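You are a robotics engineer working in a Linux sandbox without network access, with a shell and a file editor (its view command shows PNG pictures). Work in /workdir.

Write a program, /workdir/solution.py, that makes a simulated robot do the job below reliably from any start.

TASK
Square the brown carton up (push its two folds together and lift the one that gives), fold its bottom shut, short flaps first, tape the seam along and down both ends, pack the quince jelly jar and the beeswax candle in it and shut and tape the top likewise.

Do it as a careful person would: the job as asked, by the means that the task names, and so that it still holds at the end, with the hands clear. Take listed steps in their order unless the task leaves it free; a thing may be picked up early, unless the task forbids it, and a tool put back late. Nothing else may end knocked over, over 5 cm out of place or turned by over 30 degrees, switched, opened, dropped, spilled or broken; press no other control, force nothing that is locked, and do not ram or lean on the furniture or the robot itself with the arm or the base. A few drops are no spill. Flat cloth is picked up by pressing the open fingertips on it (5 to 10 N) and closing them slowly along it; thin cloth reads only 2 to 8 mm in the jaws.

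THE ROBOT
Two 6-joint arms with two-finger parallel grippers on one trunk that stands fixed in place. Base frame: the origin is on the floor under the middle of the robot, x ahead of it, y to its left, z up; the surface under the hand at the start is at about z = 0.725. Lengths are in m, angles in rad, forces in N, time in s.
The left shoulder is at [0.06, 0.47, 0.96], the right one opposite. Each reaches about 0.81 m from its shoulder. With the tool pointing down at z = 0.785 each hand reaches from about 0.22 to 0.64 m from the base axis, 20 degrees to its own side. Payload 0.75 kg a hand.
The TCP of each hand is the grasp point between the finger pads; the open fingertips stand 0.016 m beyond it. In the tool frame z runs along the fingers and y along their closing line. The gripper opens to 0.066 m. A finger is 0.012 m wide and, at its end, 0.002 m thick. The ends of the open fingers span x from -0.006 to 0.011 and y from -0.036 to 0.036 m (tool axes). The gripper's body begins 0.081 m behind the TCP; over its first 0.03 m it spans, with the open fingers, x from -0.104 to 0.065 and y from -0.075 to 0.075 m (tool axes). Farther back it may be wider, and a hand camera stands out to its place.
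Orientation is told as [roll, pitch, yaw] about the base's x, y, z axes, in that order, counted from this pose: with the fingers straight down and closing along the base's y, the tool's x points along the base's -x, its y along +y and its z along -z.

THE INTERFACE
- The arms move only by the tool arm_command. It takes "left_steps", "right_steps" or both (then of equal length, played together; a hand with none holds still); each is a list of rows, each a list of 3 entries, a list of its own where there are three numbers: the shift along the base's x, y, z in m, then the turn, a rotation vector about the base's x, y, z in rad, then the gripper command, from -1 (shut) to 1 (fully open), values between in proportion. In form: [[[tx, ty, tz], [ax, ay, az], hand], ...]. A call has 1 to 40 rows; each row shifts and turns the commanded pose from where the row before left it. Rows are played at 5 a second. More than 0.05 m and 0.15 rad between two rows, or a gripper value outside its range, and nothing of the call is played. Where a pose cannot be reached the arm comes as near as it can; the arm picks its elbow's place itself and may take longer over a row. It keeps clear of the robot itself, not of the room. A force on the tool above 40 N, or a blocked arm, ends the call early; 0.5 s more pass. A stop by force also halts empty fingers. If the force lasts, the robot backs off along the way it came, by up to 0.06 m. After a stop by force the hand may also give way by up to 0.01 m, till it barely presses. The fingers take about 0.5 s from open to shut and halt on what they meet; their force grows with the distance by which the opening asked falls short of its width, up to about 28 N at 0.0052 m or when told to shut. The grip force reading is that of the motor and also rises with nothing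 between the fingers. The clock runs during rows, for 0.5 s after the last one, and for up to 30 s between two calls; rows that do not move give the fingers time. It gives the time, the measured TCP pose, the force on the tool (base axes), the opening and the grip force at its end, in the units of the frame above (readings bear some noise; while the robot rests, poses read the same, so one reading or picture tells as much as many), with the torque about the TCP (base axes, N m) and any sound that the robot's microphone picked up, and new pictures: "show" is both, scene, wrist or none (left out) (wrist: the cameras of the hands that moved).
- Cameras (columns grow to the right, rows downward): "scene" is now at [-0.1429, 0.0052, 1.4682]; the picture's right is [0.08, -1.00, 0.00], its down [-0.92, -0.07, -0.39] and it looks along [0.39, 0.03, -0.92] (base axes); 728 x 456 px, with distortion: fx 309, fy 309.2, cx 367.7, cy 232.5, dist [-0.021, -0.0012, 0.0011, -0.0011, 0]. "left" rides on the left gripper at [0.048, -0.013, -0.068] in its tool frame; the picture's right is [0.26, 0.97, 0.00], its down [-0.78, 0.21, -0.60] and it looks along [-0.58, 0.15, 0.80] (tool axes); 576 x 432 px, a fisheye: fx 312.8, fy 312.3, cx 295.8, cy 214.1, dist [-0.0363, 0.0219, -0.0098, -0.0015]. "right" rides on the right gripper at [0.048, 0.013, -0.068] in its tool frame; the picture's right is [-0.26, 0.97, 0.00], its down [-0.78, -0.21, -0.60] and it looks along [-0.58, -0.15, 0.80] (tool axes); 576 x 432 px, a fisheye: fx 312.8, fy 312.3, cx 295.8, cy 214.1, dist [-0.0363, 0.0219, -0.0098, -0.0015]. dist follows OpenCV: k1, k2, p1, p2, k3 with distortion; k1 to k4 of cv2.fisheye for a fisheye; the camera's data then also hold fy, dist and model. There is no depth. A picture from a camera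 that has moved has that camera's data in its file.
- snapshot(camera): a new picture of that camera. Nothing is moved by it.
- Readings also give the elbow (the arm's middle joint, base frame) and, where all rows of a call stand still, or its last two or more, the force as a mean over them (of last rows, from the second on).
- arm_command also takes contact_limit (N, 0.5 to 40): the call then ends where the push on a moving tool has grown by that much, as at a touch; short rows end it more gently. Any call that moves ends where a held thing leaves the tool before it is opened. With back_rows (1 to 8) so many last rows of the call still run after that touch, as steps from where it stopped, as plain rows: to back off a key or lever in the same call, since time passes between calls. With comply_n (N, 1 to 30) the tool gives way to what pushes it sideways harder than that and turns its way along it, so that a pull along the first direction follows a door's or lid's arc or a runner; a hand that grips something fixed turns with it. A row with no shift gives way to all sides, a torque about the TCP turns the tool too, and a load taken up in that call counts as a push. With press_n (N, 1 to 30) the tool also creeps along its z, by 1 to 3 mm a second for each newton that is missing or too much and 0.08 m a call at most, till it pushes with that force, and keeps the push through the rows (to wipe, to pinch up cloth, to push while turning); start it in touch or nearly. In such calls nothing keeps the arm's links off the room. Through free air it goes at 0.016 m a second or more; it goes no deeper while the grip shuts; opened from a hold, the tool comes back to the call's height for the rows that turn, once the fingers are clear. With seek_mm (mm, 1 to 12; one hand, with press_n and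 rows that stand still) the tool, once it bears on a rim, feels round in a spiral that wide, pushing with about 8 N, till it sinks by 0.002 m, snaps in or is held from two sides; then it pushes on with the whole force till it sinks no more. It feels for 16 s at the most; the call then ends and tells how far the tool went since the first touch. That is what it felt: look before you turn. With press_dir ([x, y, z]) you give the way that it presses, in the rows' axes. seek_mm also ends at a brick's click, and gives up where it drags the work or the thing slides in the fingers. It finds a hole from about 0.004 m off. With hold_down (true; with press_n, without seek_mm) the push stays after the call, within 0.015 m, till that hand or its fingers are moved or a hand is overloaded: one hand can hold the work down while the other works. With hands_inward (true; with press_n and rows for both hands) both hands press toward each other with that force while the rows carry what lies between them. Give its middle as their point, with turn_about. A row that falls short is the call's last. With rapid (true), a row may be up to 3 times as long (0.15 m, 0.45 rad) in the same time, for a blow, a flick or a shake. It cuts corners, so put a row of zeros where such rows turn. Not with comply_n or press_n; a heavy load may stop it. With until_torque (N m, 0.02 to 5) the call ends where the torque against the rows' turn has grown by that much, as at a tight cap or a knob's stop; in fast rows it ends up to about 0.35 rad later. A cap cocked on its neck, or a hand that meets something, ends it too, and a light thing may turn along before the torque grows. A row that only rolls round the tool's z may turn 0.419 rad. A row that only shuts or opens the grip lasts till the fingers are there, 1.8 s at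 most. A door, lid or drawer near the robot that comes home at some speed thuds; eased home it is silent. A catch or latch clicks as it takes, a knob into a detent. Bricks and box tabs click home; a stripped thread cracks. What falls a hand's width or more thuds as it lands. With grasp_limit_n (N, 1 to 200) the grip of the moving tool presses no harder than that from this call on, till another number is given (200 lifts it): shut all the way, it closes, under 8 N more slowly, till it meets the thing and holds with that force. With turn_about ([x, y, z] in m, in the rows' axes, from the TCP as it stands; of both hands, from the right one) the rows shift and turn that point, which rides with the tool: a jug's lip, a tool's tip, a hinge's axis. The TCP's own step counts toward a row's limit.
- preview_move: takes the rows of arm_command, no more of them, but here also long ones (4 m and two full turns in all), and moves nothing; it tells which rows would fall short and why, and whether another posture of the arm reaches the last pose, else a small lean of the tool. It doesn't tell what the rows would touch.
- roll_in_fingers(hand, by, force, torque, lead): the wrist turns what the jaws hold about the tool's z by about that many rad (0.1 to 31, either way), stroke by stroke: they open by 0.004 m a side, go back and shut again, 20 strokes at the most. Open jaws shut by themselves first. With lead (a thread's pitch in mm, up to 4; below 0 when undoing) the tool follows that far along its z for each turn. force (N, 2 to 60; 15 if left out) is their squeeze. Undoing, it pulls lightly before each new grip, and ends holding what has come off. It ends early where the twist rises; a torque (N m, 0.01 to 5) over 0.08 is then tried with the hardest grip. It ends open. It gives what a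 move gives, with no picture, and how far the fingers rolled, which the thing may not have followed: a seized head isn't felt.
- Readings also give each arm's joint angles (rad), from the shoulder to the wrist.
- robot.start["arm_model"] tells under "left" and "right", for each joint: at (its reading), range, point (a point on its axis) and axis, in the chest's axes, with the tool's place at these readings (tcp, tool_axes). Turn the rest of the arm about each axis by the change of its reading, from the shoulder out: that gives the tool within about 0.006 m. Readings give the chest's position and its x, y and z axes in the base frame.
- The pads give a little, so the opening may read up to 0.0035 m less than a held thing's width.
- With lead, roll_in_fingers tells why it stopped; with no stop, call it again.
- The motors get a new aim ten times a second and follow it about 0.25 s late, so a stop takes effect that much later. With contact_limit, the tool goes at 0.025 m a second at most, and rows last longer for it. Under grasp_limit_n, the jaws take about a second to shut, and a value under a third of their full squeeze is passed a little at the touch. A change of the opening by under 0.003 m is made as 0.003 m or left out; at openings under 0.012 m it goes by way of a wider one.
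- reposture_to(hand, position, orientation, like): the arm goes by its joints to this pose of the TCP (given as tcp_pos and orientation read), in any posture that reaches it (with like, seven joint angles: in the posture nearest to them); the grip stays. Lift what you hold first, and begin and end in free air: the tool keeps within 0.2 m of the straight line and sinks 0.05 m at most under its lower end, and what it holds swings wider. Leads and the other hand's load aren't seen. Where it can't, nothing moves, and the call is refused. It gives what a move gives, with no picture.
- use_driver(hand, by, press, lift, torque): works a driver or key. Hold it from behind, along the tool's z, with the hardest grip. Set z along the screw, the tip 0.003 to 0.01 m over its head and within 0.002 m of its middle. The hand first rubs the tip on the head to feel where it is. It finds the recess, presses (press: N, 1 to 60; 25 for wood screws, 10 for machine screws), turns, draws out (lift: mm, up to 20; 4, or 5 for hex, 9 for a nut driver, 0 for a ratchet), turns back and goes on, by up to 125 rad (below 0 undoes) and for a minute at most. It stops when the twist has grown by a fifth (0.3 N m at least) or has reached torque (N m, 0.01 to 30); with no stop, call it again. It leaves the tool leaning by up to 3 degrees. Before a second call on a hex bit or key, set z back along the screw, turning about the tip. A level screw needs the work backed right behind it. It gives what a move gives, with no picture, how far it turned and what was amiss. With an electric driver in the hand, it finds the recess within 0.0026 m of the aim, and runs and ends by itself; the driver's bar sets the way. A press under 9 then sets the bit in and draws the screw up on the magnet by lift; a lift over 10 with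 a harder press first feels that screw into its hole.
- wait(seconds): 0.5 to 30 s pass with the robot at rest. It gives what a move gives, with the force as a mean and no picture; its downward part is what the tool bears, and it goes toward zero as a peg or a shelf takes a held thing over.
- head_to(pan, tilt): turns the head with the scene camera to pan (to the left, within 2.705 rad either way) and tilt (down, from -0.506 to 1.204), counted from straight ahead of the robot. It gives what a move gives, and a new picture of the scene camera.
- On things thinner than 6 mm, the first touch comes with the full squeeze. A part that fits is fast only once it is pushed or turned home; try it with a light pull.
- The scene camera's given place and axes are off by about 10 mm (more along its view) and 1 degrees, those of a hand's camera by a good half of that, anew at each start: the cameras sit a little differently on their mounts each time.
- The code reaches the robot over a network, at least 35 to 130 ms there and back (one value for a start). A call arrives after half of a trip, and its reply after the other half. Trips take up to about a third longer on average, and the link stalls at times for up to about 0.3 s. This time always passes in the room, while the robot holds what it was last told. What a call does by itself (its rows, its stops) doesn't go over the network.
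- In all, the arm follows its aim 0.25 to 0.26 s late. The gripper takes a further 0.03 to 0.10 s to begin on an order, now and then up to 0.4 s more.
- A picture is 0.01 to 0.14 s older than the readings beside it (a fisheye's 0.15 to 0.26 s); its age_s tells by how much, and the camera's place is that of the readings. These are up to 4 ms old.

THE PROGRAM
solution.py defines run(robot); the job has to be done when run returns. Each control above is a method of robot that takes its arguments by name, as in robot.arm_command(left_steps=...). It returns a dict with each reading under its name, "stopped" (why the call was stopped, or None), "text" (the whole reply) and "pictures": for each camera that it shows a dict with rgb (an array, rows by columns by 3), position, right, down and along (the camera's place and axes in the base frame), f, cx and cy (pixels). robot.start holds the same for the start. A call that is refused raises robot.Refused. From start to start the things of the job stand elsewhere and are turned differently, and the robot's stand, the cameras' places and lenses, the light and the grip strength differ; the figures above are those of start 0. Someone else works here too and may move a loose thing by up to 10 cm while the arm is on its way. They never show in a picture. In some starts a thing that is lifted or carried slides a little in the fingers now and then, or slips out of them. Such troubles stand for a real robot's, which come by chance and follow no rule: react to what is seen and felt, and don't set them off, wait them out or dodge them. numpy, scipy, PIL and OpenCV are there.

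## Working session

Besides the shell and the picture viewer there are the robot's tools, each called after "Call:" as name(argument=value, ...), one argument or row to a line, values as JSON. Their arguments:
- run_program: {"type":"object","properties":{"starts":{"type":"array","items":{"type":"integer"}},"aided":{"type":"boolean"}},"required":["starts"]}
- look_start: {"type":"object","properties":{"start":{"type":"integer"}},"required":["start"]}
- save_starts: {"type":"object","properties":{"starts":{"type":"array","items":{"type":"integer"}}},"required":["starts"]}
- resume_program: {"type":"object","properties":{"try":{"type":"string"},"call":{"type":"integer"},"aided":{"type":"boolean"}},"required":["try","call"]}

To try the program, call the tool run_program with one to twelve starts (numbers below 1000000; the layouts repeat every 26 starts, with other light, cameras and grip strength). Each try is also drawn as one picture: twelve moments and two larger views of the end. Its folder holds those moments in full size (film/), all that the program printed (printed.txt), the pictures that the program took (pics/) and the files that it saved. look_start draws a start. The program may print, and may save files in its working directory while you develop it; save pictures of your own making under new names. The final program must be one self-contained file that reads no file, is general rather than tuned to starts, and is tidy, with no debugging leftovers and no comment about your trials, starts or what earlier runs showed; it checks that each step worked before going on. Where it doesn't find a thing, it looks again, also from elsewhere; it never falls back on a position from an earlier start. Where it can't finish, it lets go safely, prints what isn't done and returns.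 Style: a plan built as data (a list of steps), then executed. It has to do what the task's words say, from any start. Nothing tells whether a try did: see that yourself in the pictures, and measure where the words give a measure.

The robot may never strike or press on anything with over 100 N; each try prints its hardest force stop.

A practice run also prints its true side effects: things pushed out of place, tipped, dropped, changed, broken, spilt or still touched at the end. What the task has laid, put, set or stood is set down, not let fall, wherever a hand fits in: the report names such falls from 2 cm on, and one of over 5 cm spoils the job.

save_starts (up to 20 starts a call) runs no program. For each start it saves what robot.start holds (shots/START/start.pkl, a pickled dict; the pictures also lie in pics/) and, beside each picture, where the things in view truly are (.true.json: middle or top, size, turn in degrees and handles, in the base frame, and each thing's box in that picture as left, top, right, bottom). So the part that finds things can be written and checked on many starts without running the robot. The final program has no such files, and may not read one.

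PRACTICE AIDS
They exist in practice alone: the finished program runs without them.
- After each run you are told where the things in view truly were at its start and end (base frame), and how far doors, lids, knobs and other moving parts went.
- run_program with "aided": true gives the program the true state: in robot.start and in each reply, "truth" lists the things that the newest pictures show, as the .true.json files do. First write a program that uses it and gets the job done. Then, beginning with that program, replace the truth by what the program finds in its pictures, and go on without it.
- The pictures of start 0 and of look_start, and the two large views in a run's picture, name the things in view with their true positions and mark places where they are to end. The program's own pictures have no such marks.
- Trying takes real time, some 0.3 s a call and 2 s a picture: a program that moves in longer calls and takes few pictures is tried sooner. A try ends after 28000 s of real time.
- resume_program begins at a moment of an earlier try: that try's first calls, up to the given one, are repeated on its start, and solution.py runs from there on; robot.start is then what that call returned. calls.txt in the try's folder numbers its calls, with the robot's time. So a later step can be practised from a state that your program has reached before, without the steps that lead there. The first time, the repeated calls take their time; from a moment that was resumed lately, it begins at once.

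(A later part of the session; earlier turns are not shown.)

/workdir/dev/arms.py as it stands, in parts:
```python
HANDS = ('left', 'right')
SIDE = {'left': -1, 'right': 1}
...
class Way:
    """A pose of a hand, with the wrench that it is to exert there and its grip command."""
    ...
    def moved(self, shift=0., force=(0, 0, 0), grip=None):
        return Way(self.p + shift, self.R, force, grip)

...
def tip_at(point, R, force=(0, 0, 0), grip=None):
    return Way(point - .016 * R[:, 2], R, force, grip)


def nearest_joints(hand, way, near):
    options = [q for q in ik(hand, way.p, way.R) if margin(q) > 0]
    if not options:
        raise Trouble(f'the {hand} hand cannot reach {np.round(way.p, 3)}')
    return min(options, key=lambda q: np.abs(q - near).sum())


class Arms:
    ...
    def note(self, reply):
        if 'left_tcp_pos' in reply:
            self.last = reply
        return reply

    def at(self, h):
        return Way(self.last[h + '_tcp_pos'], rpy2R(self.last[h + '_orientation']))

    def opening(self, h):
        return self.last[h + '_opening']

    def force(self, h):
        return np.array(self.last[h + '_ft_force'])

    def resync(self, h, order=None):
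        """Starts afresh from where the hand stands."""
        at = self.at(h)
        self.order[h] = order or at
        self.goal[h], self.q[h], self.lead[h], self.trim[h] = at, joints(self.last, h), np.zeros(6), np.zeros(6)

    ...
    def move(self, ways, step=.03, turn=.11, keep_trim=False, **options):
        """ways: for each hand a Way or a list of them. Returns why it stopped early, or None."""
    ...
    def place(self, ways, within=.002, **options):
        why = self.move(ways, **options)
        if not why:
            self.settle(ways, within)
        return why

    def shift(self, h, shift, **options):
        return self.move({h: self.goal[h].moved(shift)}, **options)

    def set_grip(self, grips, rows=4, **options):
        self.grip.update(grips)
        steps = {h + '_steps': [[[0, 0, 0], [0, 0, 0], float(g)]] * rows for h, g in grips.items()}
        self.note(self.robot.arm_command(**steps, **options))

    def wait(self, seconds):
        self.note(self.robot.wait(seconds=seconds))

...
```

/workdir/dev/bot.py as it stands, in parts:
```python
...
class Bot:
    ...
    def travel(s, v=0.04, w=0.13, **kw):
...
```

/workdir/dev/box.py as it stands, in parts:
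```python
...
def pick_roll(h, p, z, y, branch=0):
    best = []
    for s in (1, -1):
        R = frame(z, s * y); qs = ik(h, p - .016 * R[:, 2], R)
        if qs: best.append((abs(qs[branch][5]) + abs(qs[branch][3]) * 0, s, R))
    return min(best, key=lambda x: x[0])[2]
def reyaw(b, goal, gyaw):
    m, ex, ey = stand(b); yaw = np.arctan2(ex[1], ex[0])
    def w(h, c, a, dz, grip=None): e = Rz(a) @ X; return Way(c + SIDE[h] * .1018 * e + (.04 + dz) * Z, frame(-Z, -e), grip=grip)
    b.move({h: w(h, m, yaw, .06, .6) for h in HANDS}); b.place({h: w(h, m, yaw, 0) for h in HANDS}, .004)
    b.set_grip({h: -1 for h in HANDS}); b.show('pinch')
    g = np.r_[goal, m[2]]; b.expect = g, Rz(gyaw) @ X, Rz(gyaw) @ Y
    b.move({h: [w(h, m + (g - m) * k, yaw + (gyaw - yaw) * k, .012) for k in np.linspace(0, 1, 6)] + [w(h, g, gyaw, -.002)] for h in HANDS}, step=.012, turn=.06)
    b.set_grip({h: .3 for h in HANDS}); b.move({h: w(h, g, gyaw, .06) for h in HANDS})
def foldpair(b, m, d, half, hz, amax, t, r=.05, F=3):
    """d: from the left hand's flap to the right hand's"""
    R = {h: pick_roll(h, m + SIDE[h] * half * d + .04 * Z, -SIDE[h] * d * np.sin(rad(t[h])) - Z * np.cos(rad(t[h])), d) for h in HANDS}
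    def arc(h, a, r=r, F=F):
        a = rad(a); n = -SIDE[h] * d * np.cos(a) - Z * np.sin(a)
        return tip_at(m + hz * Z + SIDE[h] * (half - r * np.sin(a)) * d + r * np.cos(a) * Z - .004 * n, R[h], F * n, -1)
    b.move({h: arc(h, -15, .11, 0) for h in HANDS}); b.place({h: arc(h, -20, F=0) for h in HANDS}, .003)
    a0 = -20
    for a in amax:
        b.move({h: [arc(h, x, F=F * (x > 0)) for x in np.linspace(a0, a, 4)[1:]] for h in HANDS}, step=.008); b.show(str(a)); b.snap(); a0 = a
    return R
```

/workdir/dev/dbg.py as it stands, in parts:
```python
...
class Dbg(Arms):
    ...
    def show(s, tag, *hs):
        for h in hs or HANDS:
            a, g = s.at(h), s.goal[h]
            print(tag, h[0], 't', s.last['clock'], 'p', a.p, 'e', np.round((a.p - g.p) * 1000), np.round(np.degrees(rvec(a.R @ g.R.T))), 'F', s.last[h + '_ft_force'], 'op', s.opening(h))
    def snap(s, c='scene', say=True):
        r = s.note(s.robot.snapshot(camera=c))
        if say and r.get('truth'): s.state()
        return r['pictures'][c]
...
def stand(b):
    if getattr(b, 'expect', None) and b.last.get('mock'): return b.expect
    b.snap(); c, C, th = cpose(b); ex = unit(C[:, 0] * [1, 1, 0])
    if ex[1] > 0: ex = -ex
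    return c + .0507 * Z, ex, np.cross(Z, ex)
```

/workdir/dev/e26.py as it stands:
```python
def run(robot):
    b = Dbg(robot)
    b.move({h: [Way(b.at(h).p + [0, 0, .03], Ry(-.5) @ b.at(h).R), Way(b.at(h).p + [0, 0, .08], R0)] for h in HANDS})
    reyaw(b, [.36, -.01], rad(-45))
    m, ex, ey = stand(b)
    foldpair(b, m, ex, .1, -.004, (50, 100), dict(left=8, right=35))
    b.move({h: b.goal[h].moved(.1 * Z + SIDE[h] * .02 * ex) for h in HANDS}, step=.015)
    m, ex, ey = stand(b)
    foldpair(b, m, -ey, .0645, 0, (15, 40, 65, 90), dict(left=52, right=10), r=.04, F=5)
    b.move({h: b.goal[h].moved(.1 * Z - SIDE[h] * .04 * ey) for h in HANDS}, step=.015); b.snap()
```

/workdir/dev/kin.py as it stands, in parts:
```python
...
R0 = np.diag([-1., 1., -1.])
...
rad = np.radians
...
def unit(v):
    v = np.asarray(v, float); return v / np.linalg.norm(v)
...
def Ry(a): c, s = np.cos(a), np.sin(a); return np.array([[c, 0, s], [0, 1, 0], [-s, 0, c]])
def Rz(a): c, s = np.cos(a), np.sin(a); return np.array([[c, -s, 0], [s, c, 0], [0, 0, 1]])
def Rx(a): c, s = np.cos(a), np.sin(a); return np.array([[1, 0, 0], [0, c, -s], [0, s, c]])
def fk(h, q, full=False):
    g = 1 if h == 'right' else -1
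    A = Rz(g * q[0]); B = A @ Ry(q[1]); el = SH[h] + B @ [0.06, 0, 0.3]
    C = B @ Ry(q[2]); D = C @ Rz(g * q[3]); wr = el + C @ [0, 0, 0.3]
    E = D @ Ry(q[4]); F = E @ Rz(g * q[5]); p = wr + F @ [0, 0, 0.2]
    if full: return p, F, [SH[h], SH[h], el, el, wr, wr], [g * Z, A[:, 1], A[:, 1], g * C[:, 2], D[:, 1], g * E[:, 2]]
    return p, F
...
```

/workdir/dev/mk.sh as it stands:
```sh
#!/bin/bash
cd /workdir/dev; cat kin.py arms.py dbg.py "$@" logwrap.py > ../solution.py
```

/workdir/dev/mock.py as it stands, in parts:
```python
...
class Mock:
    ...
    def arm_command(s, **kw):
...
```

```bash
cd /workdir/dev; python - <<'E'
s=open('arms.py').read()
s=s.replace('''    def shift(self, h''','''    def travel(self, ways, **options):
        """Goes by the joints, so that the wrists turn the way that they can."""
        ends = {h: nearest_joints(h, w, self.q[h]) for h, w in ways.items()}
        n = 1 + int(max(np.abs(q - self.q[h]).max() for h, q in ends.items()) / .25)
        legs = {h: [Way(*fk(h, self.q[h] + (q - self.q[h]) * k / n), grip=ways[h].grip) for k in range(1, n)] + [ways[h]]
                for h, q in ends.items()}
        return self.move(legs, **options)

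    def shift(self, h''')
open('arms.py','w').write(s)
s=open('box.py').read()
s=s.replace("b.move({h: arc(h, -15, .11, 0)","b.travel({h: arc(h, -15, .11, 0)")
s=s.replace("(abs(qs[branch][5]) + abs(qs[branch][3]) * 0, s, R)","(abs(qs[branch][5] - .5), s, R)")
open('box.py','w').write(s)
s=open('e26.py').read()
s=s.replace("dict(left=8, right=35)","dict(left=28, right=28)").replace("dict(left=52, right=10)","dict(left=42, right=35)")
s=s.replace("""    b.move({h: [Way(b.at(h).p + [0, 0, .03], Ry(-.5) @ b.at(h).R), Way(b.at(h).p + [0, 0, .08], R0)] for h in HANDS})
    reyaw(b, [.36, -.01], rad(-45))
""","")
open('e26.py','w').write(s)
E
./mk.sh box.py e26.py; python mock.py ../runs/033_start1 12 2>&1| grep -E '!!!|Error|Trace|Trouble|line'; tail -1 ../runs/033_start1/calls.txt
```

```text
89 142.0 s snapshot
```

Call:
resume_program(
  try="runs/033_start1",
  call=89,
  aided=true,
)

```text
start 1: the program ran to its end; ended at 169 s after 25 calls; force stops 0; side effects: none; picture: runs/034_start1/film.png
truly, at the start (base frame, m): brown carton middle [0.388, 0.061, 0.727], turned -83.0 degrees; quince jelly jar middle [0.427, 0.333, 0.763], turned -81.0 degrees; brown carton inside top [0.344, 0.055, 0.793], turned -83.0 degrees; beeswax candle middle [0.338, 0.319, 0.76], turned 9.0 degrees; brown carton back bottom flap middle [0.322, -0.079, 0.735], turned to 0.0 degrees (shut 90.0, open 0.0); brown carton back wall middle [0.405, -0.068, 0.735], turned to 178.0 degrees (shut 90.0, open 0.0); brown carton front bottom flap middle [0.305, 0.05, 0.727], turned to 0.0 degrees (shut 90.0, open 0.0); brown carton left bottom flap middle [0.304, 0.085, 0.733], turned to 0.0 degrees (shut 90.0, open 0.0); brown carton back top flap middle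 [0.488, -0.057, 0.735], turned to 0.0 degrees (shut 90.0, open 0.0); brown carton left wall middle [0.384, 0.096, 0.733], turned to 2.0 degrees (shut 90.0, open 0.0); brown carton front top flap middle [0.471, 0.072, 0.727], turned to 0.0 degrees (shut 90.0, open 0.0); brown carton left top flap middle [0.463, 0.106, 0.733], turned to 0.0 degrees (shut 90.0, open 0.0); gift tray middle [0.383, 0.326, 0.732], turned -81.0 degrees; green tape gun middle [0.35, -0.374, 0.754], turned 2.0 degrees; carton leaflet middle [0.774, -0.034, 0.858], turned -77.0 degrees
truly, at the end (base frame, m): brown carton middle [0.282, -0.086, 0.841], turned -62.0 degrees; quince jelly jar middle [0.427, 0.333, 0.763], turned -81.0 degrees; brown carton inside top [0.342, -0.055, 0.886], turned -62.0 degrees; beeswax candle middle [0.338, 0.319, 0.76], turned 9.0 degrees; brown carton front bottom flap middle [0.283, -0.086, 0.925], turned to 1.0 degrees (shut 90.0, open 0.0); brown carton left bottom flap middle [0.306, 0.01, 0.911], turned to 47.2 degrees (shut 90.0, open 0.0); brown carton back bottom flap middle [0.403, -0.03, 0.925], turned to 1.1 degrees (shut 90.0, open 0.0); brown carton right bottom flap middle [0.381, -0.127, 0.912], turned to 44.5 degrees (shut 90.0, open 0.0); brown carton back wall middle [0.404, -0.03, 0.841], turned to 93.2 degrees (shut 90.0, open 0.0); brown carton left wall middle [0.296, 0.032, 0.841], turned to 86.8 degrees (shut 90.0, open 0.0); brown carton right wall middle [0.391, -0.148, 0.841], turned to 86.8 degrees (shut 90.0, open 0.0); brown carton front top flap middle [0.282, -0.086, 0.758], turned to -0.3 degrees (shut 90.0, open 0.0); brown carton left top flap middle [0.295, 0.032, 0.761], turned to -0.3 degrees (shut 90.0, open 0.0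); brown carton back top flap middle [0.4, -0.032, 0.758], turned to 6.6 degrees (shut 90.0, open 0.0); brown carton right top flap middle [0.39, -0.148, 0.761], turned to 0.3 degrees (shut 90.0, open 0.0); gift tray middle [0.383, 0.326, 0.732], turned -81.0 degrees
truly, parts that move: brown carton back bottom flap turns from 90 (shut) to 0 (open) degrees: 0 at the start, 0 to 4.2 on the way, 1.1 at the end; brown carton back wall turns from 90 (shut) to 0 (open) degrees: 178 at the start, 84 to 178 on the way, 93.2 at the end; brown carton front bottom flap turns from 90 (shut) to 0 (open) degrees: 0 at the start, 0 to 4.3 on the way, 1 at the end; brown carton left bottom flap turns from 90 (shut) to 0 (open) degrees: 0 at the start, -1.2 to 95.8 on the way, 47.2 at the end; brown carton back top flap turns from 90 (shut) to 0 (open) degrees: 0 at the start, -0.3 to 20.1 on the way, 6.6 at the end; brown carton left wall turns from 90 (shut) to 0 (open) degrees: 2 at the start, 2 to 96 on the way, 86.8 at the end; brown carton front top flap turns from 90 (shut) to 0 (open) degrees: 0 at the start, -6.7 to 1.9 on the way, -0.3 at the end; brown carton left top flap turns from 90 (shut) to 0 (open) degrees: 0 at the start, -0.3 to 0 on the way, -0.3 at the end
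   TRUE wall 93 b[1 -1 1 1] t[-0 0 1 0] ton [0.304, -0.047, 0.841] y-49.0 t90
50 l t 149.2 p [0.303 0.054 0.942] e [-1.  1.  5.] [-1. -0. -0.] F [-2.3, 3.9, 2.9] op 0.0
50 r t 149.2 p [ 0.409 -0.063  0.936] e [10. -9. -1.] [-1.  0. -2.] F [3.8, -3.2, 3.1] op 0.0
   TRUE wall 89 b[47 27 1 1] t[-0 0 1 0] ton [0.299, -0.042, 0.841] y-49.0 t90
100 l t 151.1 p [0.312 0.043 0.902] e [-2.  1.  5.] [-1. -0. -0.] F [1.3, -3.3, 3.8] op 0.0
100 r t 151.1 p [ 0.391 -0.047  0.899] e [ 2. -3.  2.] [ 0. -0. -0.] F [1.2, 0.3, 5.6] op 0.0
   TRUE wall 89 b[96 91 1 1] t[-0 0 2 -0] ton [0.298, -0.043, 0.841] y-49.0 t90
   TRUE wall 90 b[48 45 1 1] t[-0 0 2 0] ton [0.299, -0.043, 0.841] y-49.0 t90
   !!! left hand out of reach, approached as far as the arm can: row 21 (row 21: the arm is stretched; short by 0.004 m and 0.052 rad)
15 l t 162.9 p [0.406 0.051 0.939] e [ 5.  6. -5.] [0. 0. 1.] F [9.9, 2.5, -0.4] op 0.0
15 r t 162.9 p [ 0.297 -0.045  0.947] e [-1. -2.  3.] [ 0. -0.  0.] F [-7.7, -10.0, 4.1] op 0.0
   TRUE wall 90 b[48 45 4 4] t[-0 0 -1 4] ton [0.302, -0.039, 0.841] y-49.0 t90
40 l t 164.2 p [0.416 0.058 0.935] e [27. 23. -2.] [ 0. -1.  3.] F [14.4, 6.4, 3.4] op 0.0
40 r t 164.2 p [ 0.302 -0.035  0.937] e [-8. -2. -1.] [-0.  0.  1.] F [-12.6, -15.1, 9.2] op 0.0
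   TRUE wall 90 b[48 45 4 4] t[-0 0 -3 12] ton [0.309, -0.032, 0.841] y-49.0 t90
65 l t 165.5 p [0.423 0.064 0.921] e [44. 37. -3.] [ 1. -2.  5.] F [16.6, 10.0, 8.8] op 0.0
65 r t 165.5 p [ 0.305 -0.027  0.923] e [-14.  -2.  -2.] [-1.  1.  1.] F [-15.8, -15.9, 11.1] op 0.0
   TRUE wall 90 b[48 45 4 4] t[-0 0 -7 18] ton [0.315, -0.026, 0.841] y-49.0 t91
90 l t 166.8 p [0.428 0.067 0.919] e [52. 44. 12.] [-0. -1.  6.] F [11.3, 15.9, 23.5] op 0.0
90 r t 166.8 p [ 0.305 -0.022  0.906] e [-18.  -0.  -3.] [-1.  1.  1.] F [-14.1, -16.7, 16.8] op 0.0
   TRUE wall 90 b[48 45 1 4] t[-0 0 -4 20] ton [0.318, -0.024, 0.841] y-49.0 t92
   )) heard: thud
   TRUE wall 87 b[47 45 1 1] t[-0 0 -0 7] ton [0.282, -0.086, 0.841] y-62.0 t90
```

```bash
cd /workdir/dev; python - <<'E'
s=open('box.py').read()
s=s.replace("r=.05, F=3):","r=.05, F=3, off=0):")
s=s.replace("- .004 * n, R[h]","- .004 * n - off * R[h][:, 0], R[h]").replace("arc(h, -15, .11, 0)","arc(h, -15, .09, 0)")
open('box.py','w').write(s)
E
cat > e26.py <<'E'
def run(robot):
    b = Dbg(robot)
    m, ex, ey = stand(b)
    foldpair(b, m, ex, .1, -.004, (50, 100, 120, 135, 150), dict(left=16, right=16), r=.045, F=4, off=.015)
    b.move({h: b.goal[h].moved(.03 * Z - SIDE[h] * .012 * ex) for h in HANDS}, step=.01)
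    b.move({h: b.goal[h].moved(.1 * Z + SIDE[h] * .02 * ex) for h in HANDS}, step=.015)
    m, ex, ey = stand(b)
    foldpair(b, m, -ey, .0645, 0, (30, 60, 90), dict(left=40, right=37), r=.04, F=5)
    b.move({h: b.goal[h].moved(.07 * Z - SIDE[h] * .02 * ey) for h in HANDS}, step=.015); b.snap()
E
./mk.sh box.py e26.py; python mock.py ../runs/033_start1 12 2>&1| grep -E '!!!|Error|Trace|Trouble|line'
```

```text
(no output)
```

Call:
resume_program(
  try="runs/033_start1",
  call=89,
  aided=true,
)

```text
start 1: the program ran to its end; ended at 170 s after 28 calls; force stops 0; side effects: gift carton is still touched; gift carton back bottom is still touched; gift carton front bottom is still touched; picture: runs/035_start1/film.png
truly, at the start (base frame, m): brown carton middle [0.388, 0.061, 0.727], turned -83.0 degrees; quince jelly jar middle [0.427, 0.333, 0.763], turned -81.0 degrees; brown carton inside top [0.344, 0.055, 0.793], turned -83.0 degrees; beeswax candle middle [0.338, 0.319, 0.76], turned 9.0 degrees; brown carton back bottom flap middle [0.322, -0.079, 0.735], turned to 0.0 degrees (shut 90.0, open 0.0); brown carton back wall middle [0.405, -0.068, 0.735], turned to 178.0 degrees (shut 90.0, open 0.0); brown carton front bottom flap middle [0.305, 0.05, 0.727], turned to 0.0 degrees (shut 90.0, open 0.0); brown carton left bottom flap middle [0.304, 0.085, 0.733], turned to 0.0 degrees (shut 90.0, open 0.0); brown carton back top flap middle [0.488, -0.057, 0.735], turned to 0.0 degrees (shut 90.0, open 0.0); brown carton left wall middle [0.384, 0.096, 0.733], turned to 2.0 degrees (shut 90.0, open 0.0); brown carton front top flap middle [0.471, 0.072, 0.727], turned to 0.0 degrees (shut 90.0, open 0.0); brown carton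 left top flap middle [0.463, 0.106, 0.733], turned to 0.0 degrees (shut 90.0, open 0.0); gift tray middle [0.383, 0.326, 0.732], turned -81.0 degrees; green tape gun middle [0.35, -0.374, 0.754], turned 2.0 degrees; carton leaflet middle [0.774, -0.034, 0.858], turned -77.0 degrees
truly, at the end (base frame, m): brown carton middle [0.317, -0.035, 0.907], turned -45.0 degrees; quince jelly jar middle [0.427, 0.333, 0.763], turned -81.0 degrees; brown carton inside top [0.363, 0.01, 0.954], turned -45.0 degrees; beeswax candle middle [0.338, 0.319, 0.76], turned 9.0 degrees; brown carton back bottom flap middle [0.409, 0.053, 0.996], turned to 4.6 degrees (shut 90.0, open 0.0); brown carton front bottom flap middle [0.315, -0.037, 0.991], turned to 1.3 degrees (shut 90.0, open 0.0); brown carton back wall middle [0.413, 0.057, 0.912], turned to 90.8 degrees (shut 90.0, open 0.0); brown carton right bottom flap middle [0.413, -0.04, 0.964], turned to 77.1 degrees (shut 90.0, open 0.0); brown carton left bottom flap middle [0.314, 0.059, 0.964], turned to 76.1 degrees (shut 90.0, open 0.0); brown carton right wall middle [0.437, -0.061, 0.91], turned to 89.2 degrees (shut 90.0, open 0.0); brown carton left wall middle [0.294, 0.083, 0.91], turned to 89.2 degrees (shut 90.0, open 0.0); brown carton front top flap middle [0.319, -0.034, 0.823], turned to -1.5 degrees (shut 90.0, open 0.0); brown carton back top flap middle [0.414, 0.058, 0.829], turned to 3.8 degrees (shut 90.0, open 0.0); brown carton right top flap middle [0.439, -0.059, 0.83], turned to -0.0 degrees (shut 90.0, open 0.0); brown carton left top flap middle [0.296, 0.086, 0.83], turned to -0.1 degrees (shut 90.0, open 0.0); gift tray middle [0.383, 0.326, 0.732], turned -81.0 degrees
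truly, parts that move: brown carton back bottom flap turns from 90 (shut) to 0 (open) degrees: 0 at the start, 0 to 14.3 on the way, 4.6 at the end; brown carton back wall turns from 90 (shut) to 0 (open) degrees: 178 at the start, 86.8 to 178 on the way, 90.8 at the end; brown carton front bottom flap turns from 90 (shut) to 0 (open) degrees: 0 at the start, 0 to 13.9 on the way, 1.3 at the end; brown carton left bottom flap turns from 90 (shut) to 0 (open) degrees: 0 at the start, 0 to 143.4 on the way, 76.1 at the end; brown carton back top flap turns from 90 (shut) to 0 (open) degrees: 0 at the start, -0.4 to 15.7 on the way, 3.8 at the end; brown carton left wall turns from 90 (shut) to 0 (open) degrees: 2 at the start, 2 to 93.2 on the way, 89.2 at the end; brown carton front top flap turns from 90 (shut) to 0 (open) degrees: 0 at the start, -6.3 to 2 on the way, -1.5 at the end; brown carton left top flap turns from 90 (shut) to 0 (open) degrees: 0 at the start, -0.1 to 0 on the way, -0.1 at the end
   TRUE wall 93 b[1 -1 1 1] t[-0 0 1 0] ton [0.304, -0.047, 0.841] y-49.0 t90
50 l t 148.3 p [0.315 0.063 0.941] e [ 1. -1.  5.] [-1. -0. -0.] F [-1.7, 5.0, 3.2] op 0.0
50 r t 148.3 p [ 0.42  -0.052  0.933] e [ 9. -7. -2.] [-0. -0. -2.] F [3.3, -3.1, 5.1] op 0.0
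   TRUE wall 88 b[45 27 1 1] t[-0 0 1 0] ton [0.299, -0.041, 0.841] y-49.0 t90
100 l t 150.3 p [0.323 0.054 0.904] e [-0.  0.  5.] [-1. -0.  0.] F [0.8, -2.2, 5.8] op 0.0
100 r t 150.3 p [ 0.404 -0.037  0.897] e [ 2. -2. -2.] [-0.  0. -0.] F [1.2, 0.6, 5.7] op 0.0
   TRUE wall 89 b[94 98 1 1] t[-0 0 2 -0] ton [0.297, -0.042, 0.841] y-49.0 t90
120 l t 151.6 p [0.32  0.058 0.888] e [-0.  1.  4.] [-1. -0.  0.] F [2.4, -4.7, 3.2] op 0.0
120 r t 151.6 p [ 0.406 -0.041  0.882] e [ 2. -3. -2.] [-0.  0. -0.] F [0.4, 1.6, 4.6] op 0.0
   TRUE wall 90 b[115 125 1 1] t[-0 0 2 -0] ton [0.297, -0.042, 0.841] y-49.0 t90
135 l t 153.1 p [0.315 0.066 0.876] e [-1.  4.  2.] [-0. -0.  0.] F [3.2, -4.2, 1.3] op 0.0
135 r t 153.1 p [ 0.409 -0.045  0.873] e [ 0. -2. -1.] [-0. -0. -0.] F [-1.8, 2.0, 5.2] op 0.0
   TRUE wall 90 b[135 140 1 1] t[-0 0 1 0] ton [0.298, -0.041, 0.841] y-49.0 t90
150 l t 154.4 p [0.312 0.07  0.873] e [1. 2. 7.] [-1. -0.  0.] F [5.9, -6.6, 1.1] op 0.0
150 r t 154.4 p [ 0.409 -0.043  0.872] e [-6.  6.  5.] [ 1. -0. -0.] F [-2.0, 5.2, 16.2] op 0.0
   TRUE wall 90 b[143 139 1 1] t[-0 0 1 1] ton [0.298, -0.041, 0.841] y-49.0 t90
   TRUE wall 89 b[76 77 1 1] t[-0 0 1 1] ton [0.298, -0.043, 0.841] y-49.0 t90
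30 l t 165.7 p [0.404 0.046 0.941] e [11.  8.  0.] [1. 3. 1.] F [11.2, 3.9, 3.4] op 0.0
30 r t 165.7 p [ 0.303 -0.039  0.941] e [-2. -1. -1.] [-1.  1.  1.] F [-9.6, -10.2, 5.3] op 0.0
   TRUE wall 90 b[77 77 14 14] t[-0 0 -1 5] ton [0.305, -0.039, 0.841] y-49.0 t90
60 l t 167.0 p [0.417 0.056 0.928] e [36. 29.  0.] [0. 2. 4.] F [15.2, 7.2, 6.6] op 0.0
60 r t 167.0 p [ 0.307 -0.029  0.925] e [-10.  -1.  -2.] [-1.  2.  1.] F [-13.2, -16.6, 10.4] op 0.0
   TRUE wall 90 b[77 77 14 14] t[-0 0 -6 12] ton [0.316, -0.03, 0.841] y-48.0 t90
90 l t 168.3 p [0.429 0.067 0.91 ] e [54. 44.  2.] [1. 2. 6.] F [14.4, 11.7, 8.4] op 0.0
90 r t 168.3 p [ 0.308 -0.022  0.907] e [-15.   1.  -2.] [-1.  2.  2.] F [-13.3, -15.0, 18.3] op 0.0
   TRUE wall 90 b[76 77 1 11] t[-0 0 -6 16] ton [0.323, -0.024, 0.841] y-48.0 t91
   TRUE wall 89 b[76 77 1 5] t[-0 0 -1 4] ton [0.317, -0.035, 0.907] y-45.0 t88
```

```bash
cd /workdir/dev; cat >> box.py <<'E'
def crease(b, m, ex, t=rad(8), r=.045, off=.012):
    R = {h: pick_roll(h, m + SIDE[h] * .1 * ex + .04 * Z, -SIDE[h] * ex * np.sin(t) - Z * np.cos(t), ex) for h in HANDS}
    def arc(h, a, r=r, F=4):
        a = rad(a); out = SIDE[h] * ex; n = -out * np.cos(a) - Z * np.sin(a)
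        side = R[h][:, 1] * np.sign(R[h][:, 1] @ out)
        return tip_at(m - .004 * Z + (.1 - r * np.sin(a)) * out + r * np.cos(a) * Z - .004 * n - off * R[h][:, 0] + .034 * side, R[h], F * n, 1)
    b.travel({h: arc(h, -20, .09, 0) for h in HANDS}); b.place({h: arc(h, -25, F=0) for h in HANDS}, .003)
    b.move({h: [arc(h, x, F=4 * (x > 0)) for x in np.linspace(-25, 125, 11)[1:]] for h in HANDS}, step=.008); b.show('in'); b.snap()
    b.move({h: b.goal[h].moved() for h in HANDS})
    for g in (0, -.5, -1):
        b.set_grip({h: g for h in HANDS}, 5, grasp_limit_n=15); print([b.opening(h) for h in HANDS], [b.last[h + '_grasp_force'] for h in HANDS]); b.snap()
    b.show('creased'); b.wait(3)
    b.set_grip({h: 1 for h in HANDS}, 3, grasp_limit_n=200)
    b.move({h: b.goal[h].moved(.12 * Z) for h in HANDS}, step=.015); b.snap()
E
cat > e27.py <<'E'
def run(robot):
    b = Dbg(robot)
    m, ex, ey = stand(b)
    crease(b, m, ex)
    m, ex, ey = stand(b)
    foldpair(b, m, -ey, .0645, 0, (30, 60, 90), dict(left=40, right=37), r=.04, F=4)
    b.move({h: b.goal[h].moved(.07 * Z - SIDE[h] * .02 * ey) for h in HANDS}, step=.015); b.snap()
E
./mk.sh box.py e27.py; python mock.py ../runs/033_start1 12 2>&1| grep -E '!!!|Error|Trace|Trouble|line'
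```

```text
(no output)
```

Call:
resume_program(
  try="runs/033_start1",
  call=89,
  aided=true,
)

```text
start 1: the program ran to its end; ended at 181 s after 30 calls; force stops 1, the hardest at 49 N; side effects: none; picture: runs/036_start1/film.png
truly, at the start (base frame, m): brown carton middle [0.388, 0.061, 0.727], turned -83.0 degrees; quince jelly jar middle [0.427, 0.333, 0.763], turned -81.0 degrees; brown carton inside top [0.344, 0.055, 0.793], turned -83.0 degrees; beeswax candle middle [0.338, 0.319, 0.76], turned 9.0 degrees; brown carton back bottom flap middle [0.322, -0.079, 0.735], turned to 0.0 degrees (shut 90.0, open 0.0); brown carton back wall middle [0.405, -0.068, 0.735], turned to 178.0 degrees (shut 90.0, open 0.0); brown carton front bottom flap middle [0.305, 0.05, 0.727], turned to 0.0 degrees (shut 90.0, open 0.0); brown carton left bottom flap middle [0.304, 0.085, 0.733], turned to 0.0 degrees (shut 90.0, open 0.0); brown carton back top flap middle [0.488, -0.057, 0.735], turned to 0.0 degrees (shut 90.0, open 0.0); brown carton left wall middle [0.384, 0.096, 0.733], turned to 2.0 degrees (shut 90.0, open 0.0); brown carton front top flap middle [0.471, 0.072, 0.727], turned to 0.0 degrees (shut 90.0, open 0.0); brown carton left top flap middle [0.463, 0.106, 0.733], turned to 0.0 degrees (shut 90.0, open 0.0); gift tray middle [0.383, 0.326, 0.732], turned -81.0 degrees; green tape gun middle [0.35, -0.374, 0.754], turned 2.0 degrees; carton leaflet middle [0.774, -0.034, 0.858], turned -77.0 degrees
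truly, at the end (base frame, m): brown carton middle [0.32, -0.022, 0.841], turned -66.0 degrees; quince jelly jar middle [0.427, 0.333, 0.763], turned -81.0 degrees; brown carton inside top [0.381, 0.005, 0.886], turned -66.0 degrees; beeswax candle middle [0.338, 0.319, 0.76], turned 9.0 degrees; brown carton front bottom flap middle [0.307, -0.028, 0.922], turned to -26.8 degrees (shut 90.0, open 0.0); brown carton back bottom flap middle [0.422, 0.02, 0.916], turned to 44.0 degrees (shut 90.0, open 0.0); brown carton left bottom flap middle [0.353, 0.067, 0.881], turned to 101.8 degrees (shut 90.0, open 0.0); brown carton right bottom flap middle [0.411, -0.059, 0.881], turned to 102.2 degrees (shut 90.0, open 0.0); brown carton back wall middle [0.444, 0.03, 0.841], turned to 91.5 degrees (shut 90.0, open 0.0); brown carton left wall middle [0.34, 0.097, 0.841], turned to 88.5 degrees (shut 90.0, open 0.0); brown carton right wall middle [0.424, -0.089, 0.841], turned to 88.5 degrees (shut 90.0, open 0.0); brown carton front top flap middle [0.319, -0.022, 0.758], turned to -1.5 degrees (shut 90.0, open 0.0); brown carton back top flap middle [0.443, 0.029, 0.758], turned to 1.5 degrees (shut 90.0, open 0.0); brown carton left top flap middle [0.34, 0.097, 0.762], turned to -0.1 degrees (shut 90.0, open 0.0); brown carton right top flap middle [0.423, -0.089, 0.762], turned to -0.0 degrees (shut 90.0, open 0.0); gift tray middle [0.383, 0.326, 0.732], turned -81.0 degrees
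truly, parts that move: brown carton back bottom flap turns from 90 (shut) to 0 (open) degrees: 0 at the start, -14.5 to 89.4 on the way, 44 at the end; brown carton back wall turns from 90 (shut) to 0 (open) degrees: 178 at the start, 86.8 to 178 on the way, 91.5 at the end; brown carton front bottom flap turns from 90 (shut) to 0 (open) degrees: 0 at the start, -55.8 to 1.3 on the way, -26.8 at the end; brown carton left bottom flap turns from 90 (shut) to 0 (open) degrees: 0 at the start, 0 to 172 on the way, 101.8 at the end; brown carton back top flap turns from 90 (shut) to 0 (open) degrees: 0 at the start, -0.2 to 11.6 on the way, 1.5 at the end; brown carton left wall turns from 90 (shut) to 0 (open) degrees: 2 at the start, 2 to 93.2 on the way, 88.5 at the end; brown carton front top flap turns from 90 (shut) to 0 (open) degrees: 0 at the start, -3.2 to 5 on the way, -1.5 at the end; brown carton left top flap turns from 90 (shut) to 0 (open) degrees: 0 at the start, -0.1 to 0 on the way, -0.1 at the end
50.2 p [0.295 0.082 0.88 ] e [-1.  2.  4.] [-1. -0.  0.] F [2.3, -3.3, 2.8] op 0.066
in r t 150.2 p [ 0.424 -0.066  0.875] e [-0. -1. -2.] [-0.  0.  0.] F [0.6, 2.0, 3.9] op 0.066
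   TRUE wall 91 b[121 128 1 1] t[-0 0 2 -0] ton [0.299, -0.043, 0.841] y-49.0 t90
[0.0344, 0.0328] [1.5, 1.3]
   TRUE wall 91 b[135 138 1 1] t[-0 0 1 0] ton [0.296, -0.041, 0.841] y-50.0 t90
   STOP stopped in row 1 (right hand): the held thing left the tool; the commanded pose is now the measured one
[0.016, 0.0164] [4.1, 2.6]
   TRUE wall 91 b[152 156 1 1] t[-0 0 1 0] ton [0.296, -0.041, 0.842] y-49.0 t90
[0.0056, 0.0068] [17.7, 20.4]
   TRUE wall 90 b[172 172 1 1] t[-0 0 1 0] ton [0.298, -0.043, 0.842] y-49.0 t90
creased l t 159.0 p [0.294 0.083 0.879] e [-3.  3.  3.] [-1. -0.  0.] F [-1.5, 0.9, -0.1] op 0.0056
creased r t 159.0 p [ 0.421 -0.064  0.871] e [-4.  1. -5.] [-0.  0.  0.] F [-0.2, -2.3, 0.4] op 0.0068
   TRUE wall 90 b[102 102 1 1] t[-0 0 1 0] ton [0.297, -0.042, 0.841] y-49.0 t90
   TRUE wall 90 b[102 102 1 1] t[-0 0 1 0] ton [0.297, -0.042, 0.841] y-49.0 t90
   !!! left hand out of reach, approached as far as the arm can: row 7 (row 7: the arm would meet the other arm; short by 0.004 m and 0.052 rad)
   !!! right hand out of reach, approached as far as the arm can: row 7 (row 7: the arm would meet the other arm; short by 0.005 m and 0.052 rad)
   STOP stopped in row 7 (left hand): the arm was blocked (arm near the other arm); the commanded pose is now the meas
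   STOP stopped in row 1 (left hand): the force on the tool passed its limit at 49 N (the readings are from after the 
30 l t 176.2 p [0.379 0.031 0.952] e [-11.  -9.  12.] [-1.  0. -1.] F [0.1, 1.2, 10.2] op 0.0
30 r t 176.2 p [ 0.308 -0.038  0.939] e [ 5. -1. -2.] [-0.  0. -0.] F [-0.5, -1.9, 2.4] op 0.0
   TRUE wall 87 b[102 102 -34 39] t[-0 0 -1 -0] ton [0.31, -0.032, 0.841] y-61.0 t90
60 l t 177.6 p [0.367 0.022 0.931] e [-11.  -7.   4.] [-1.  0. -2.] F [-2.8, 0.2, 6.4] op 0.0
60 r t 177.6 p [ 0.32  -0.029  0.922] e [ 4. -3. -6.] [-0.  0. -1.] F [-0.4, -1.8, 2.7] op 0.0
   TRUE wall 87 b[102 102 -39 63] t[-0 0 -2 1] ton [0.313, -0.032, 0.841] y-61.0 t90
90 l t 178.9 p [0.363 0.02  0.902] e [-10.  -4.  -6.] [ 0.  1. -1.] F [-2.7, -1.6, 5.5] op 0.0
90 r t 178.9 p [ 0.324 -0.024  0.904] e [ 3. -3. -4.] [ 0.  1. -1.] F [0.7, 1.4, 7.5] op 0.0
   TRUE wall 87 b[102 102 -49 89] t[-0 0 -3 3] ton [0.316, -0.03, 0.841] y-62.0 t90
   TRUE wall 88 b[102 102 -27 44] t[-0 0 -1 2] ton [0.32, -0.022, 0.841] y-66.0 t90
```

```bash
cd /workdir/dev; sed -n '90,110p' ../runs/036_start1/calls.txt | tr '\n' ';'; python - <<'E'
s=open('arms.py').read()
s=s.replace("""        self.note(self.robot.arm_command(**steps, **options))
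""","""        if self.note(self.robot.arm_command(**steps, **options))['stopped']:
            for h in grips:
                self.resync(h)
""")
open('arms.py','w').write(s)
s=open('box.py').read()
s=s.replace("    b.travel({h: arc(h, -15, .09, 0) for h in HANDS}); b.place","""    b.move({h: Way([.34, -SIDE[h] * .16 - .03, 1.02], b.goal[h].R) for h in HANDS}); b.travel({h: Way([.34, -SIDE[h] * .18 - .03, 1.02], R[h], grip=-1) for h in HANDS})
    b.move({h: arc(h, -25, .09, 0) for h in HANDS}); b.place""")
s+='''
def carry_yaw(b, m, yaw, goal, gyaw, lift=.01):
    w0 = {h: b.at(h) for h in HANDS}; g = np.r_[goal, m[2]]; b.expect = g, Rz(gyaw) @ X, Rz(gyaw) @ Y
    def w(h, k, dz): A = Rz((gyaw - yaw) * k); return Way(m + (g - m) * k + A @ (w0[h].p - m) + dz * Z, A @ w0[h].R)
    b.move({h: [w(h, k, lift) for k in np.linspace(0, 1, 7)] + [w(h, 1, -.002)] for h in HANDS}, step=.012, turn=.06)
def hold(b, m, ex, ey, x, F=14, t=rad(45)):
    """left hand astride the seam"""
    d = unit(ey * np.sign(ey[1]))
'''
open('box.py','w').write(s)
E
cat > e28.py <<'E'
def run(robot):
    b = Dbg(robot)
    m, ex, ey = stand(b)
    carry_yaw(b, m, np.arctan2(ex[1], ex[0]), [.375, -.07], rad(-12))
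    b.set_grip({h: .6 for h in HANDS}, 3, grasp_limit_n=200)
    b.move({h: [b.goal[h].moved(.04 * Z), Way(b.goal[h].p + .11 * Z, Rx(.25 * SIDE[h]) @ b.goal[h].R)] for h in HANDS}, step=.015)
    m, ex, ey = stand(b)
    foldpair(b, m, -ey, .0645, 0, (30, 60, 92), dict(left=38, right=38), r=.042, F=4)
    b.wait(10); b.snap()
    b.move({h: b.goal[h].moved(.07 * Z - SIDE[h] * .03 * ey) for h in HANDS}, step=.015); b.snap()
E
./mk.sh box.py e28.py; python mock.py ../runs/036_start1 14 2>&1| grep -E '!!!|Error|Trace|Trouble|line'
```

```text
90 142.1 s snapshot;91 143.8 s arm_command;92 144.8 s arm_command;93 145.6 s arm_command;94 150.2 s arm_command;95 150.3 s snapshot;96 151.2 s arm_command;97 154.4 s arm_command;98 154.5 s snapshot;99 156.5 s arm_command;100 156.6 s snapshot;101 159.0 s arm_command;102 159.1 s snapshot;103 162.7 s wait;104 164.3 s arm_command;105 166.5 s arm_command;106 166.6 s snapshot;107 166.7 s snapshot;108 168.7 s arm_command;109 171.8 s arm_command;110 172.8 s arm_command;
```

Call:
resume_program(
  try="runs/036_start1",
  call=102,
  aided=true,
)

```text
start 1: the program ran to its end; ended at 195 s after 22 calls; force stops 0; side effects: gift carton back bottom is still touched; picture: runs/037_start1/film.png
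truly, at the start (base frame, m): brown carton middle [0.388, 0.061, 0.727], turned -83.0 degrees; quince jelly jar middle [0.427, 0.333, 0.763], turned -81.0 degrees; brown carton inside top [0.344, 0.055, 0.793], turned -83.0 degrees; beeswax candle middle [0.338, 0.319, 0.76], turned 9.0 degrees; brown carton back bottom flap middle [0.322, -0.079, 0.735], turned to 0.0 degrees (shut 90.0, open 0.0); brown carton back wall middle [0.405, -0.068, 0.735], turned to 178.0 degrees (shut 90.0, open 0.0); brown carton front bottom flap middle [0.305, 0.05, 0.727], turned to 0.0 degrees (shut 90.0, open 0.0); brown carton left bottom flap middle [0.304, 0.085, 0.733], turned to 0.0 degrees (shut 90.0, open 0.0); brown carton back top flap middle [0.488, -0.057, 0.735], turned to 0.0 degrees (shut 90.0, open 0.0); brown carton left wall middle [0.384, 0.096, 0.733], turned to 2.0 degrees (shut 90.0, open 0.0); brown carton front top flap middle [0.471, 0.072, 0.727], turned to 0.0 degrees (shut 90.0, open 0.0); brown carton left top flap middle [0.463, 0.106, 0.733], turned to 0.0 degrees (shut 90.0, open 0.0); gift tray middle [0.383, 0.326, 0.732], turned -81.0 degrees; green tape gun middle [0.35, -0.374, 0.754], turned 2.0 degrees; carton leaflet middle [0.774, -0.034, 0.858], turned -77.0 degrees
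truly, at the end (base frame, m): brown carton middle [0.353, -0.146, 0.841], turned -10.0 degrees; quince jelly jar middle [0.427, 0.333, 0.763], turned -81.0 degrees; brown carton inside top [0.365, -0.081, 0.887], turned -10.0 degrees; beeswax candle middle [0.338, 0.319, 0.76], turned 9.0 degrees; brown carton back bottom flap middle [0.378, -0.017, 0.928], turned to 2.1 degrees (shut 90.0, open 0.0); brown carton front bottom flap middle [0.358, -0.121, 0.913], turned to 53.1 degrees (shut 90.0, open 0.0); brown carton back wall middle [0.379, -0.015, 0.844], turned to 90.8 degrees (shut 90.0, open 0.0); brown carton right bottom flap middle [0.434, -0.093, 0.882], turned to 102.4 degrees (shut 90.0, open 0.0); brown carton left bottom flap middle [0.298, -0.069, 0.883], turned to 102.1 degrees (shut 90.0, open 0.0); brown carton right wall middle [0.466, -0.098, 0.843], turned to 89.2 degrees (shut 90.0, open 0.0); brown carton left wall middle [0.266, -0.062, 0.843], turned to 89.2 degrees (shut 90.0, open 0.0); brown carton back top flap middle [0.379, -0.012, 0.76], turned to -1.4 degrees (shut 90.0, open 0.0); brown carton front top flap middle [0.354, -0.144, 0.758], turned to 0.9 degrees (shut 90.0, open 0.0); brown carton right top flap middle [0.466, -0.097, 0.763], turned to -0.0 degrees (shut 90.0, open 0.0); brown carton left top flap middle [0.266, -0.06, 0.763], turned to -0.1 degrees (shut 90.0, open 0.0); green tape gun middle [0.35, -0.374, 0.754], turned 2.0 degrees
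truly, parts that move: brown carton back bottom flap turns from 90 (shut) to 0 (open) degrees: 0 at the start, 0 to 13.4 on the way, 2.1 at the end; brown carton back wall turns from 90 (shut) to 0 (open) degrees: 178 at the start, 86.8 to 178 on the way, 90.8 at the end; brown carton front bottom flap turns from 90 (shut) to 0 (open) degrees: 0 at the start, 0 to 90.7 on the way, 53.1 at the end; brown carton left bottom flap turns from 90 (shut) to 0 (open) degrees: 0 at the start, 0 to 172 on the way, 102.1 at the end; brown carton back top flap turns from 90 (shut) to 0 (open) degrees: 0 at the start, -2.8 to 0.4 on the way, -1.4 at the end; brown carton left wall turns from 90 (shut) to 0 (open) degrees: 2 at the start, 2 to 93.2 on the way, 89.2 at the end; brown carton front top flap turns from 90 (shut) to 0 (open) degrees: 0 at the start, 0 to 6.4 on the way, 0.9 at the end; brown carton left top flap turns from 90 (shut) to 0 (open) degrees: 0 at the start, -0.1 to 0 on the way, -0.1 at the end
   TRUE wall 90 b[172 172 1 1] t[-0 0 1 0] ton [0.298, -0.043, 0.842] y-49.0 t90
   TRUE wall 90 b[102 103 1 1] t[-0 0 1 0] ton [0.359, -0.138, 0.841] y-13.0 t90
30 l t 179.7 p [ 0.399 -0.009  0.941] e [12.  9. -2.] [-0.  0.  1.] F [-2.6, 10.9, 2.7] op 0.0
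30 r t 179.7 p [ 0.363 -0.132  0.943] e [ 2. -3.  1.] [-1. -1. -1.] F [-2.8, -9.4, 2.6] op 0.0
   TRUE wall 90 b[102 103 20 13] t[-0 0 1 0] ton [0.362, -0.136, 0.841] y-14.0 t90
60 l t 181.0 p [ 0.409 -0.015  0.924] e [26. 20. -4.] [1. 0. 3.] F [-0.9, 12.3, 4.8] op 0.0
60 r t 181.0 p [ 0.367 -0.118  0.927] e [ 2. -5. -2.] [-1. -0. -1.] F [-3.4, -10.2, 3.3] op 0.0
   TRUE wall 87 b[102 103 58 13] t[-0 0 6 -1] ton [0.36, -0.143, 0.841] y-14.0 t90
92 l t 182.4 p [ 0.405 -0.025  0.904] e [24. 17. -3.] [0. 0. 2.] F [4.4, 7.2, 9.1] op 0.0
92 r t 182.4 p [ 0.366 -0.108  0.905] e [-0. -4. -2.] [-1. -0. -1.] F [-1.6, -5.7, 8.1] op 0.0
   TRUE wall 87 b[102 103 91 2] t[-0 0 5 -3] ton [0.353, -0.157, 0.841] y-15.0 t90
   TRUE wall 87 b[102 103 91 2] t[-0 0 6 -3] ton [0.353, -0.157, 0.841] y-15.0 t90
   TRUE wall 89 b[102 102 53 2] t[-0 0 1 -1] ton [0.353, -0.146, 0.841] y-10.0 t89
```

```bash
cd /workdir/dev; sed -n '103,115p' ../runs/037_start1/calls.txt | tr '\n' ';'; cat >> box.py <<'E'
def foldlong(b, m, d, t=rad(44), r=.052, F=7):
    half = .0645
    R = {h: pick_roll(h, m + SIDE[h] * half * d + .04 * Z, -SIDE[h] * d * np.sin(t) - Z * np.cos(t), d) for h in HANDS}
    def arc(h, a, r=r, F=F, extra=0):
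        a = rad(a); n = -SIDE[h] * d * np.cos(a) - Z * np.sin(a)
        return tip_at(m + SIDE[h] * (half - r * np.sin(a)) * d + r * np.cos(a) * Z - .004 * n, R[h], F * n, -1)
    b.move({h: Way([.34, -SIDE[h] * .16 - .03, 1.02], b.goal[h].R) for h in HANDS}); b.travel({h: Way([.34, -SIDE[h] * .18 - .03, 1.02], R[h], grip=-1) for h in HANDS})
    b.move({h: arc(h, -25, .09, 0) for h in HANDS}); b.place({h: arc(h, -20, F=0) for h in HANDS}, .003)
    b.move({h: arc(h, 0, F=2) for h in HANDS}, step=.008)
    for a in (10, 20, 35, 50, 70, 92):
        b.move({h: arc(h, a) for h in HANDS}, step=.006)
        sep = (b.at('right').tip - b.at('left').tip) @ d
        print(a, 'sep', round(sep, 4), 'phi', np.degrees(np.arcsin(np.clip((2 * half + .008 * np.cos(rad(a)) - sep) / 2 / r, -1, 1))).round(), 'e', [((b.at(h).p - b.goal[h].p) * 1000).round() for h in HANDS], [b.force(h) for h in HANDS]); b.snap()
E
cat > e29.py <<'E'
def run(robot):
    b = Dbg(robot)
    m, ex, ey = stand(b)
    foldlong(b, m, -ey)
    b.wait(10); b.snap()
    b.move({h: b.goal[h].moved(.07 * Z - SIDE[h] * .04 * ey) for h in HANDS}, step=.015); b.snap()
E
./mk.sh box.py e29.py; python mock.py ../runs/037_start1 6 2>&1| grep -E '!!!|Error|Trace|Trouble|line'
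```

```text
103 159.2 s snapshot;104 163.2 s arm_command;105 164.6 s arm_command;106 166.8 s arm_command;107 166.9 s snapshot;108 168.7 s arm_command;109 172.9 s arm_command;110 174.5 s arm_command;111 175.5 s arm_command;112 176.3 s arm_command;113 177.1 s arm_command;114 177.9 s arm_command;115 179.7 s arm_command;
```

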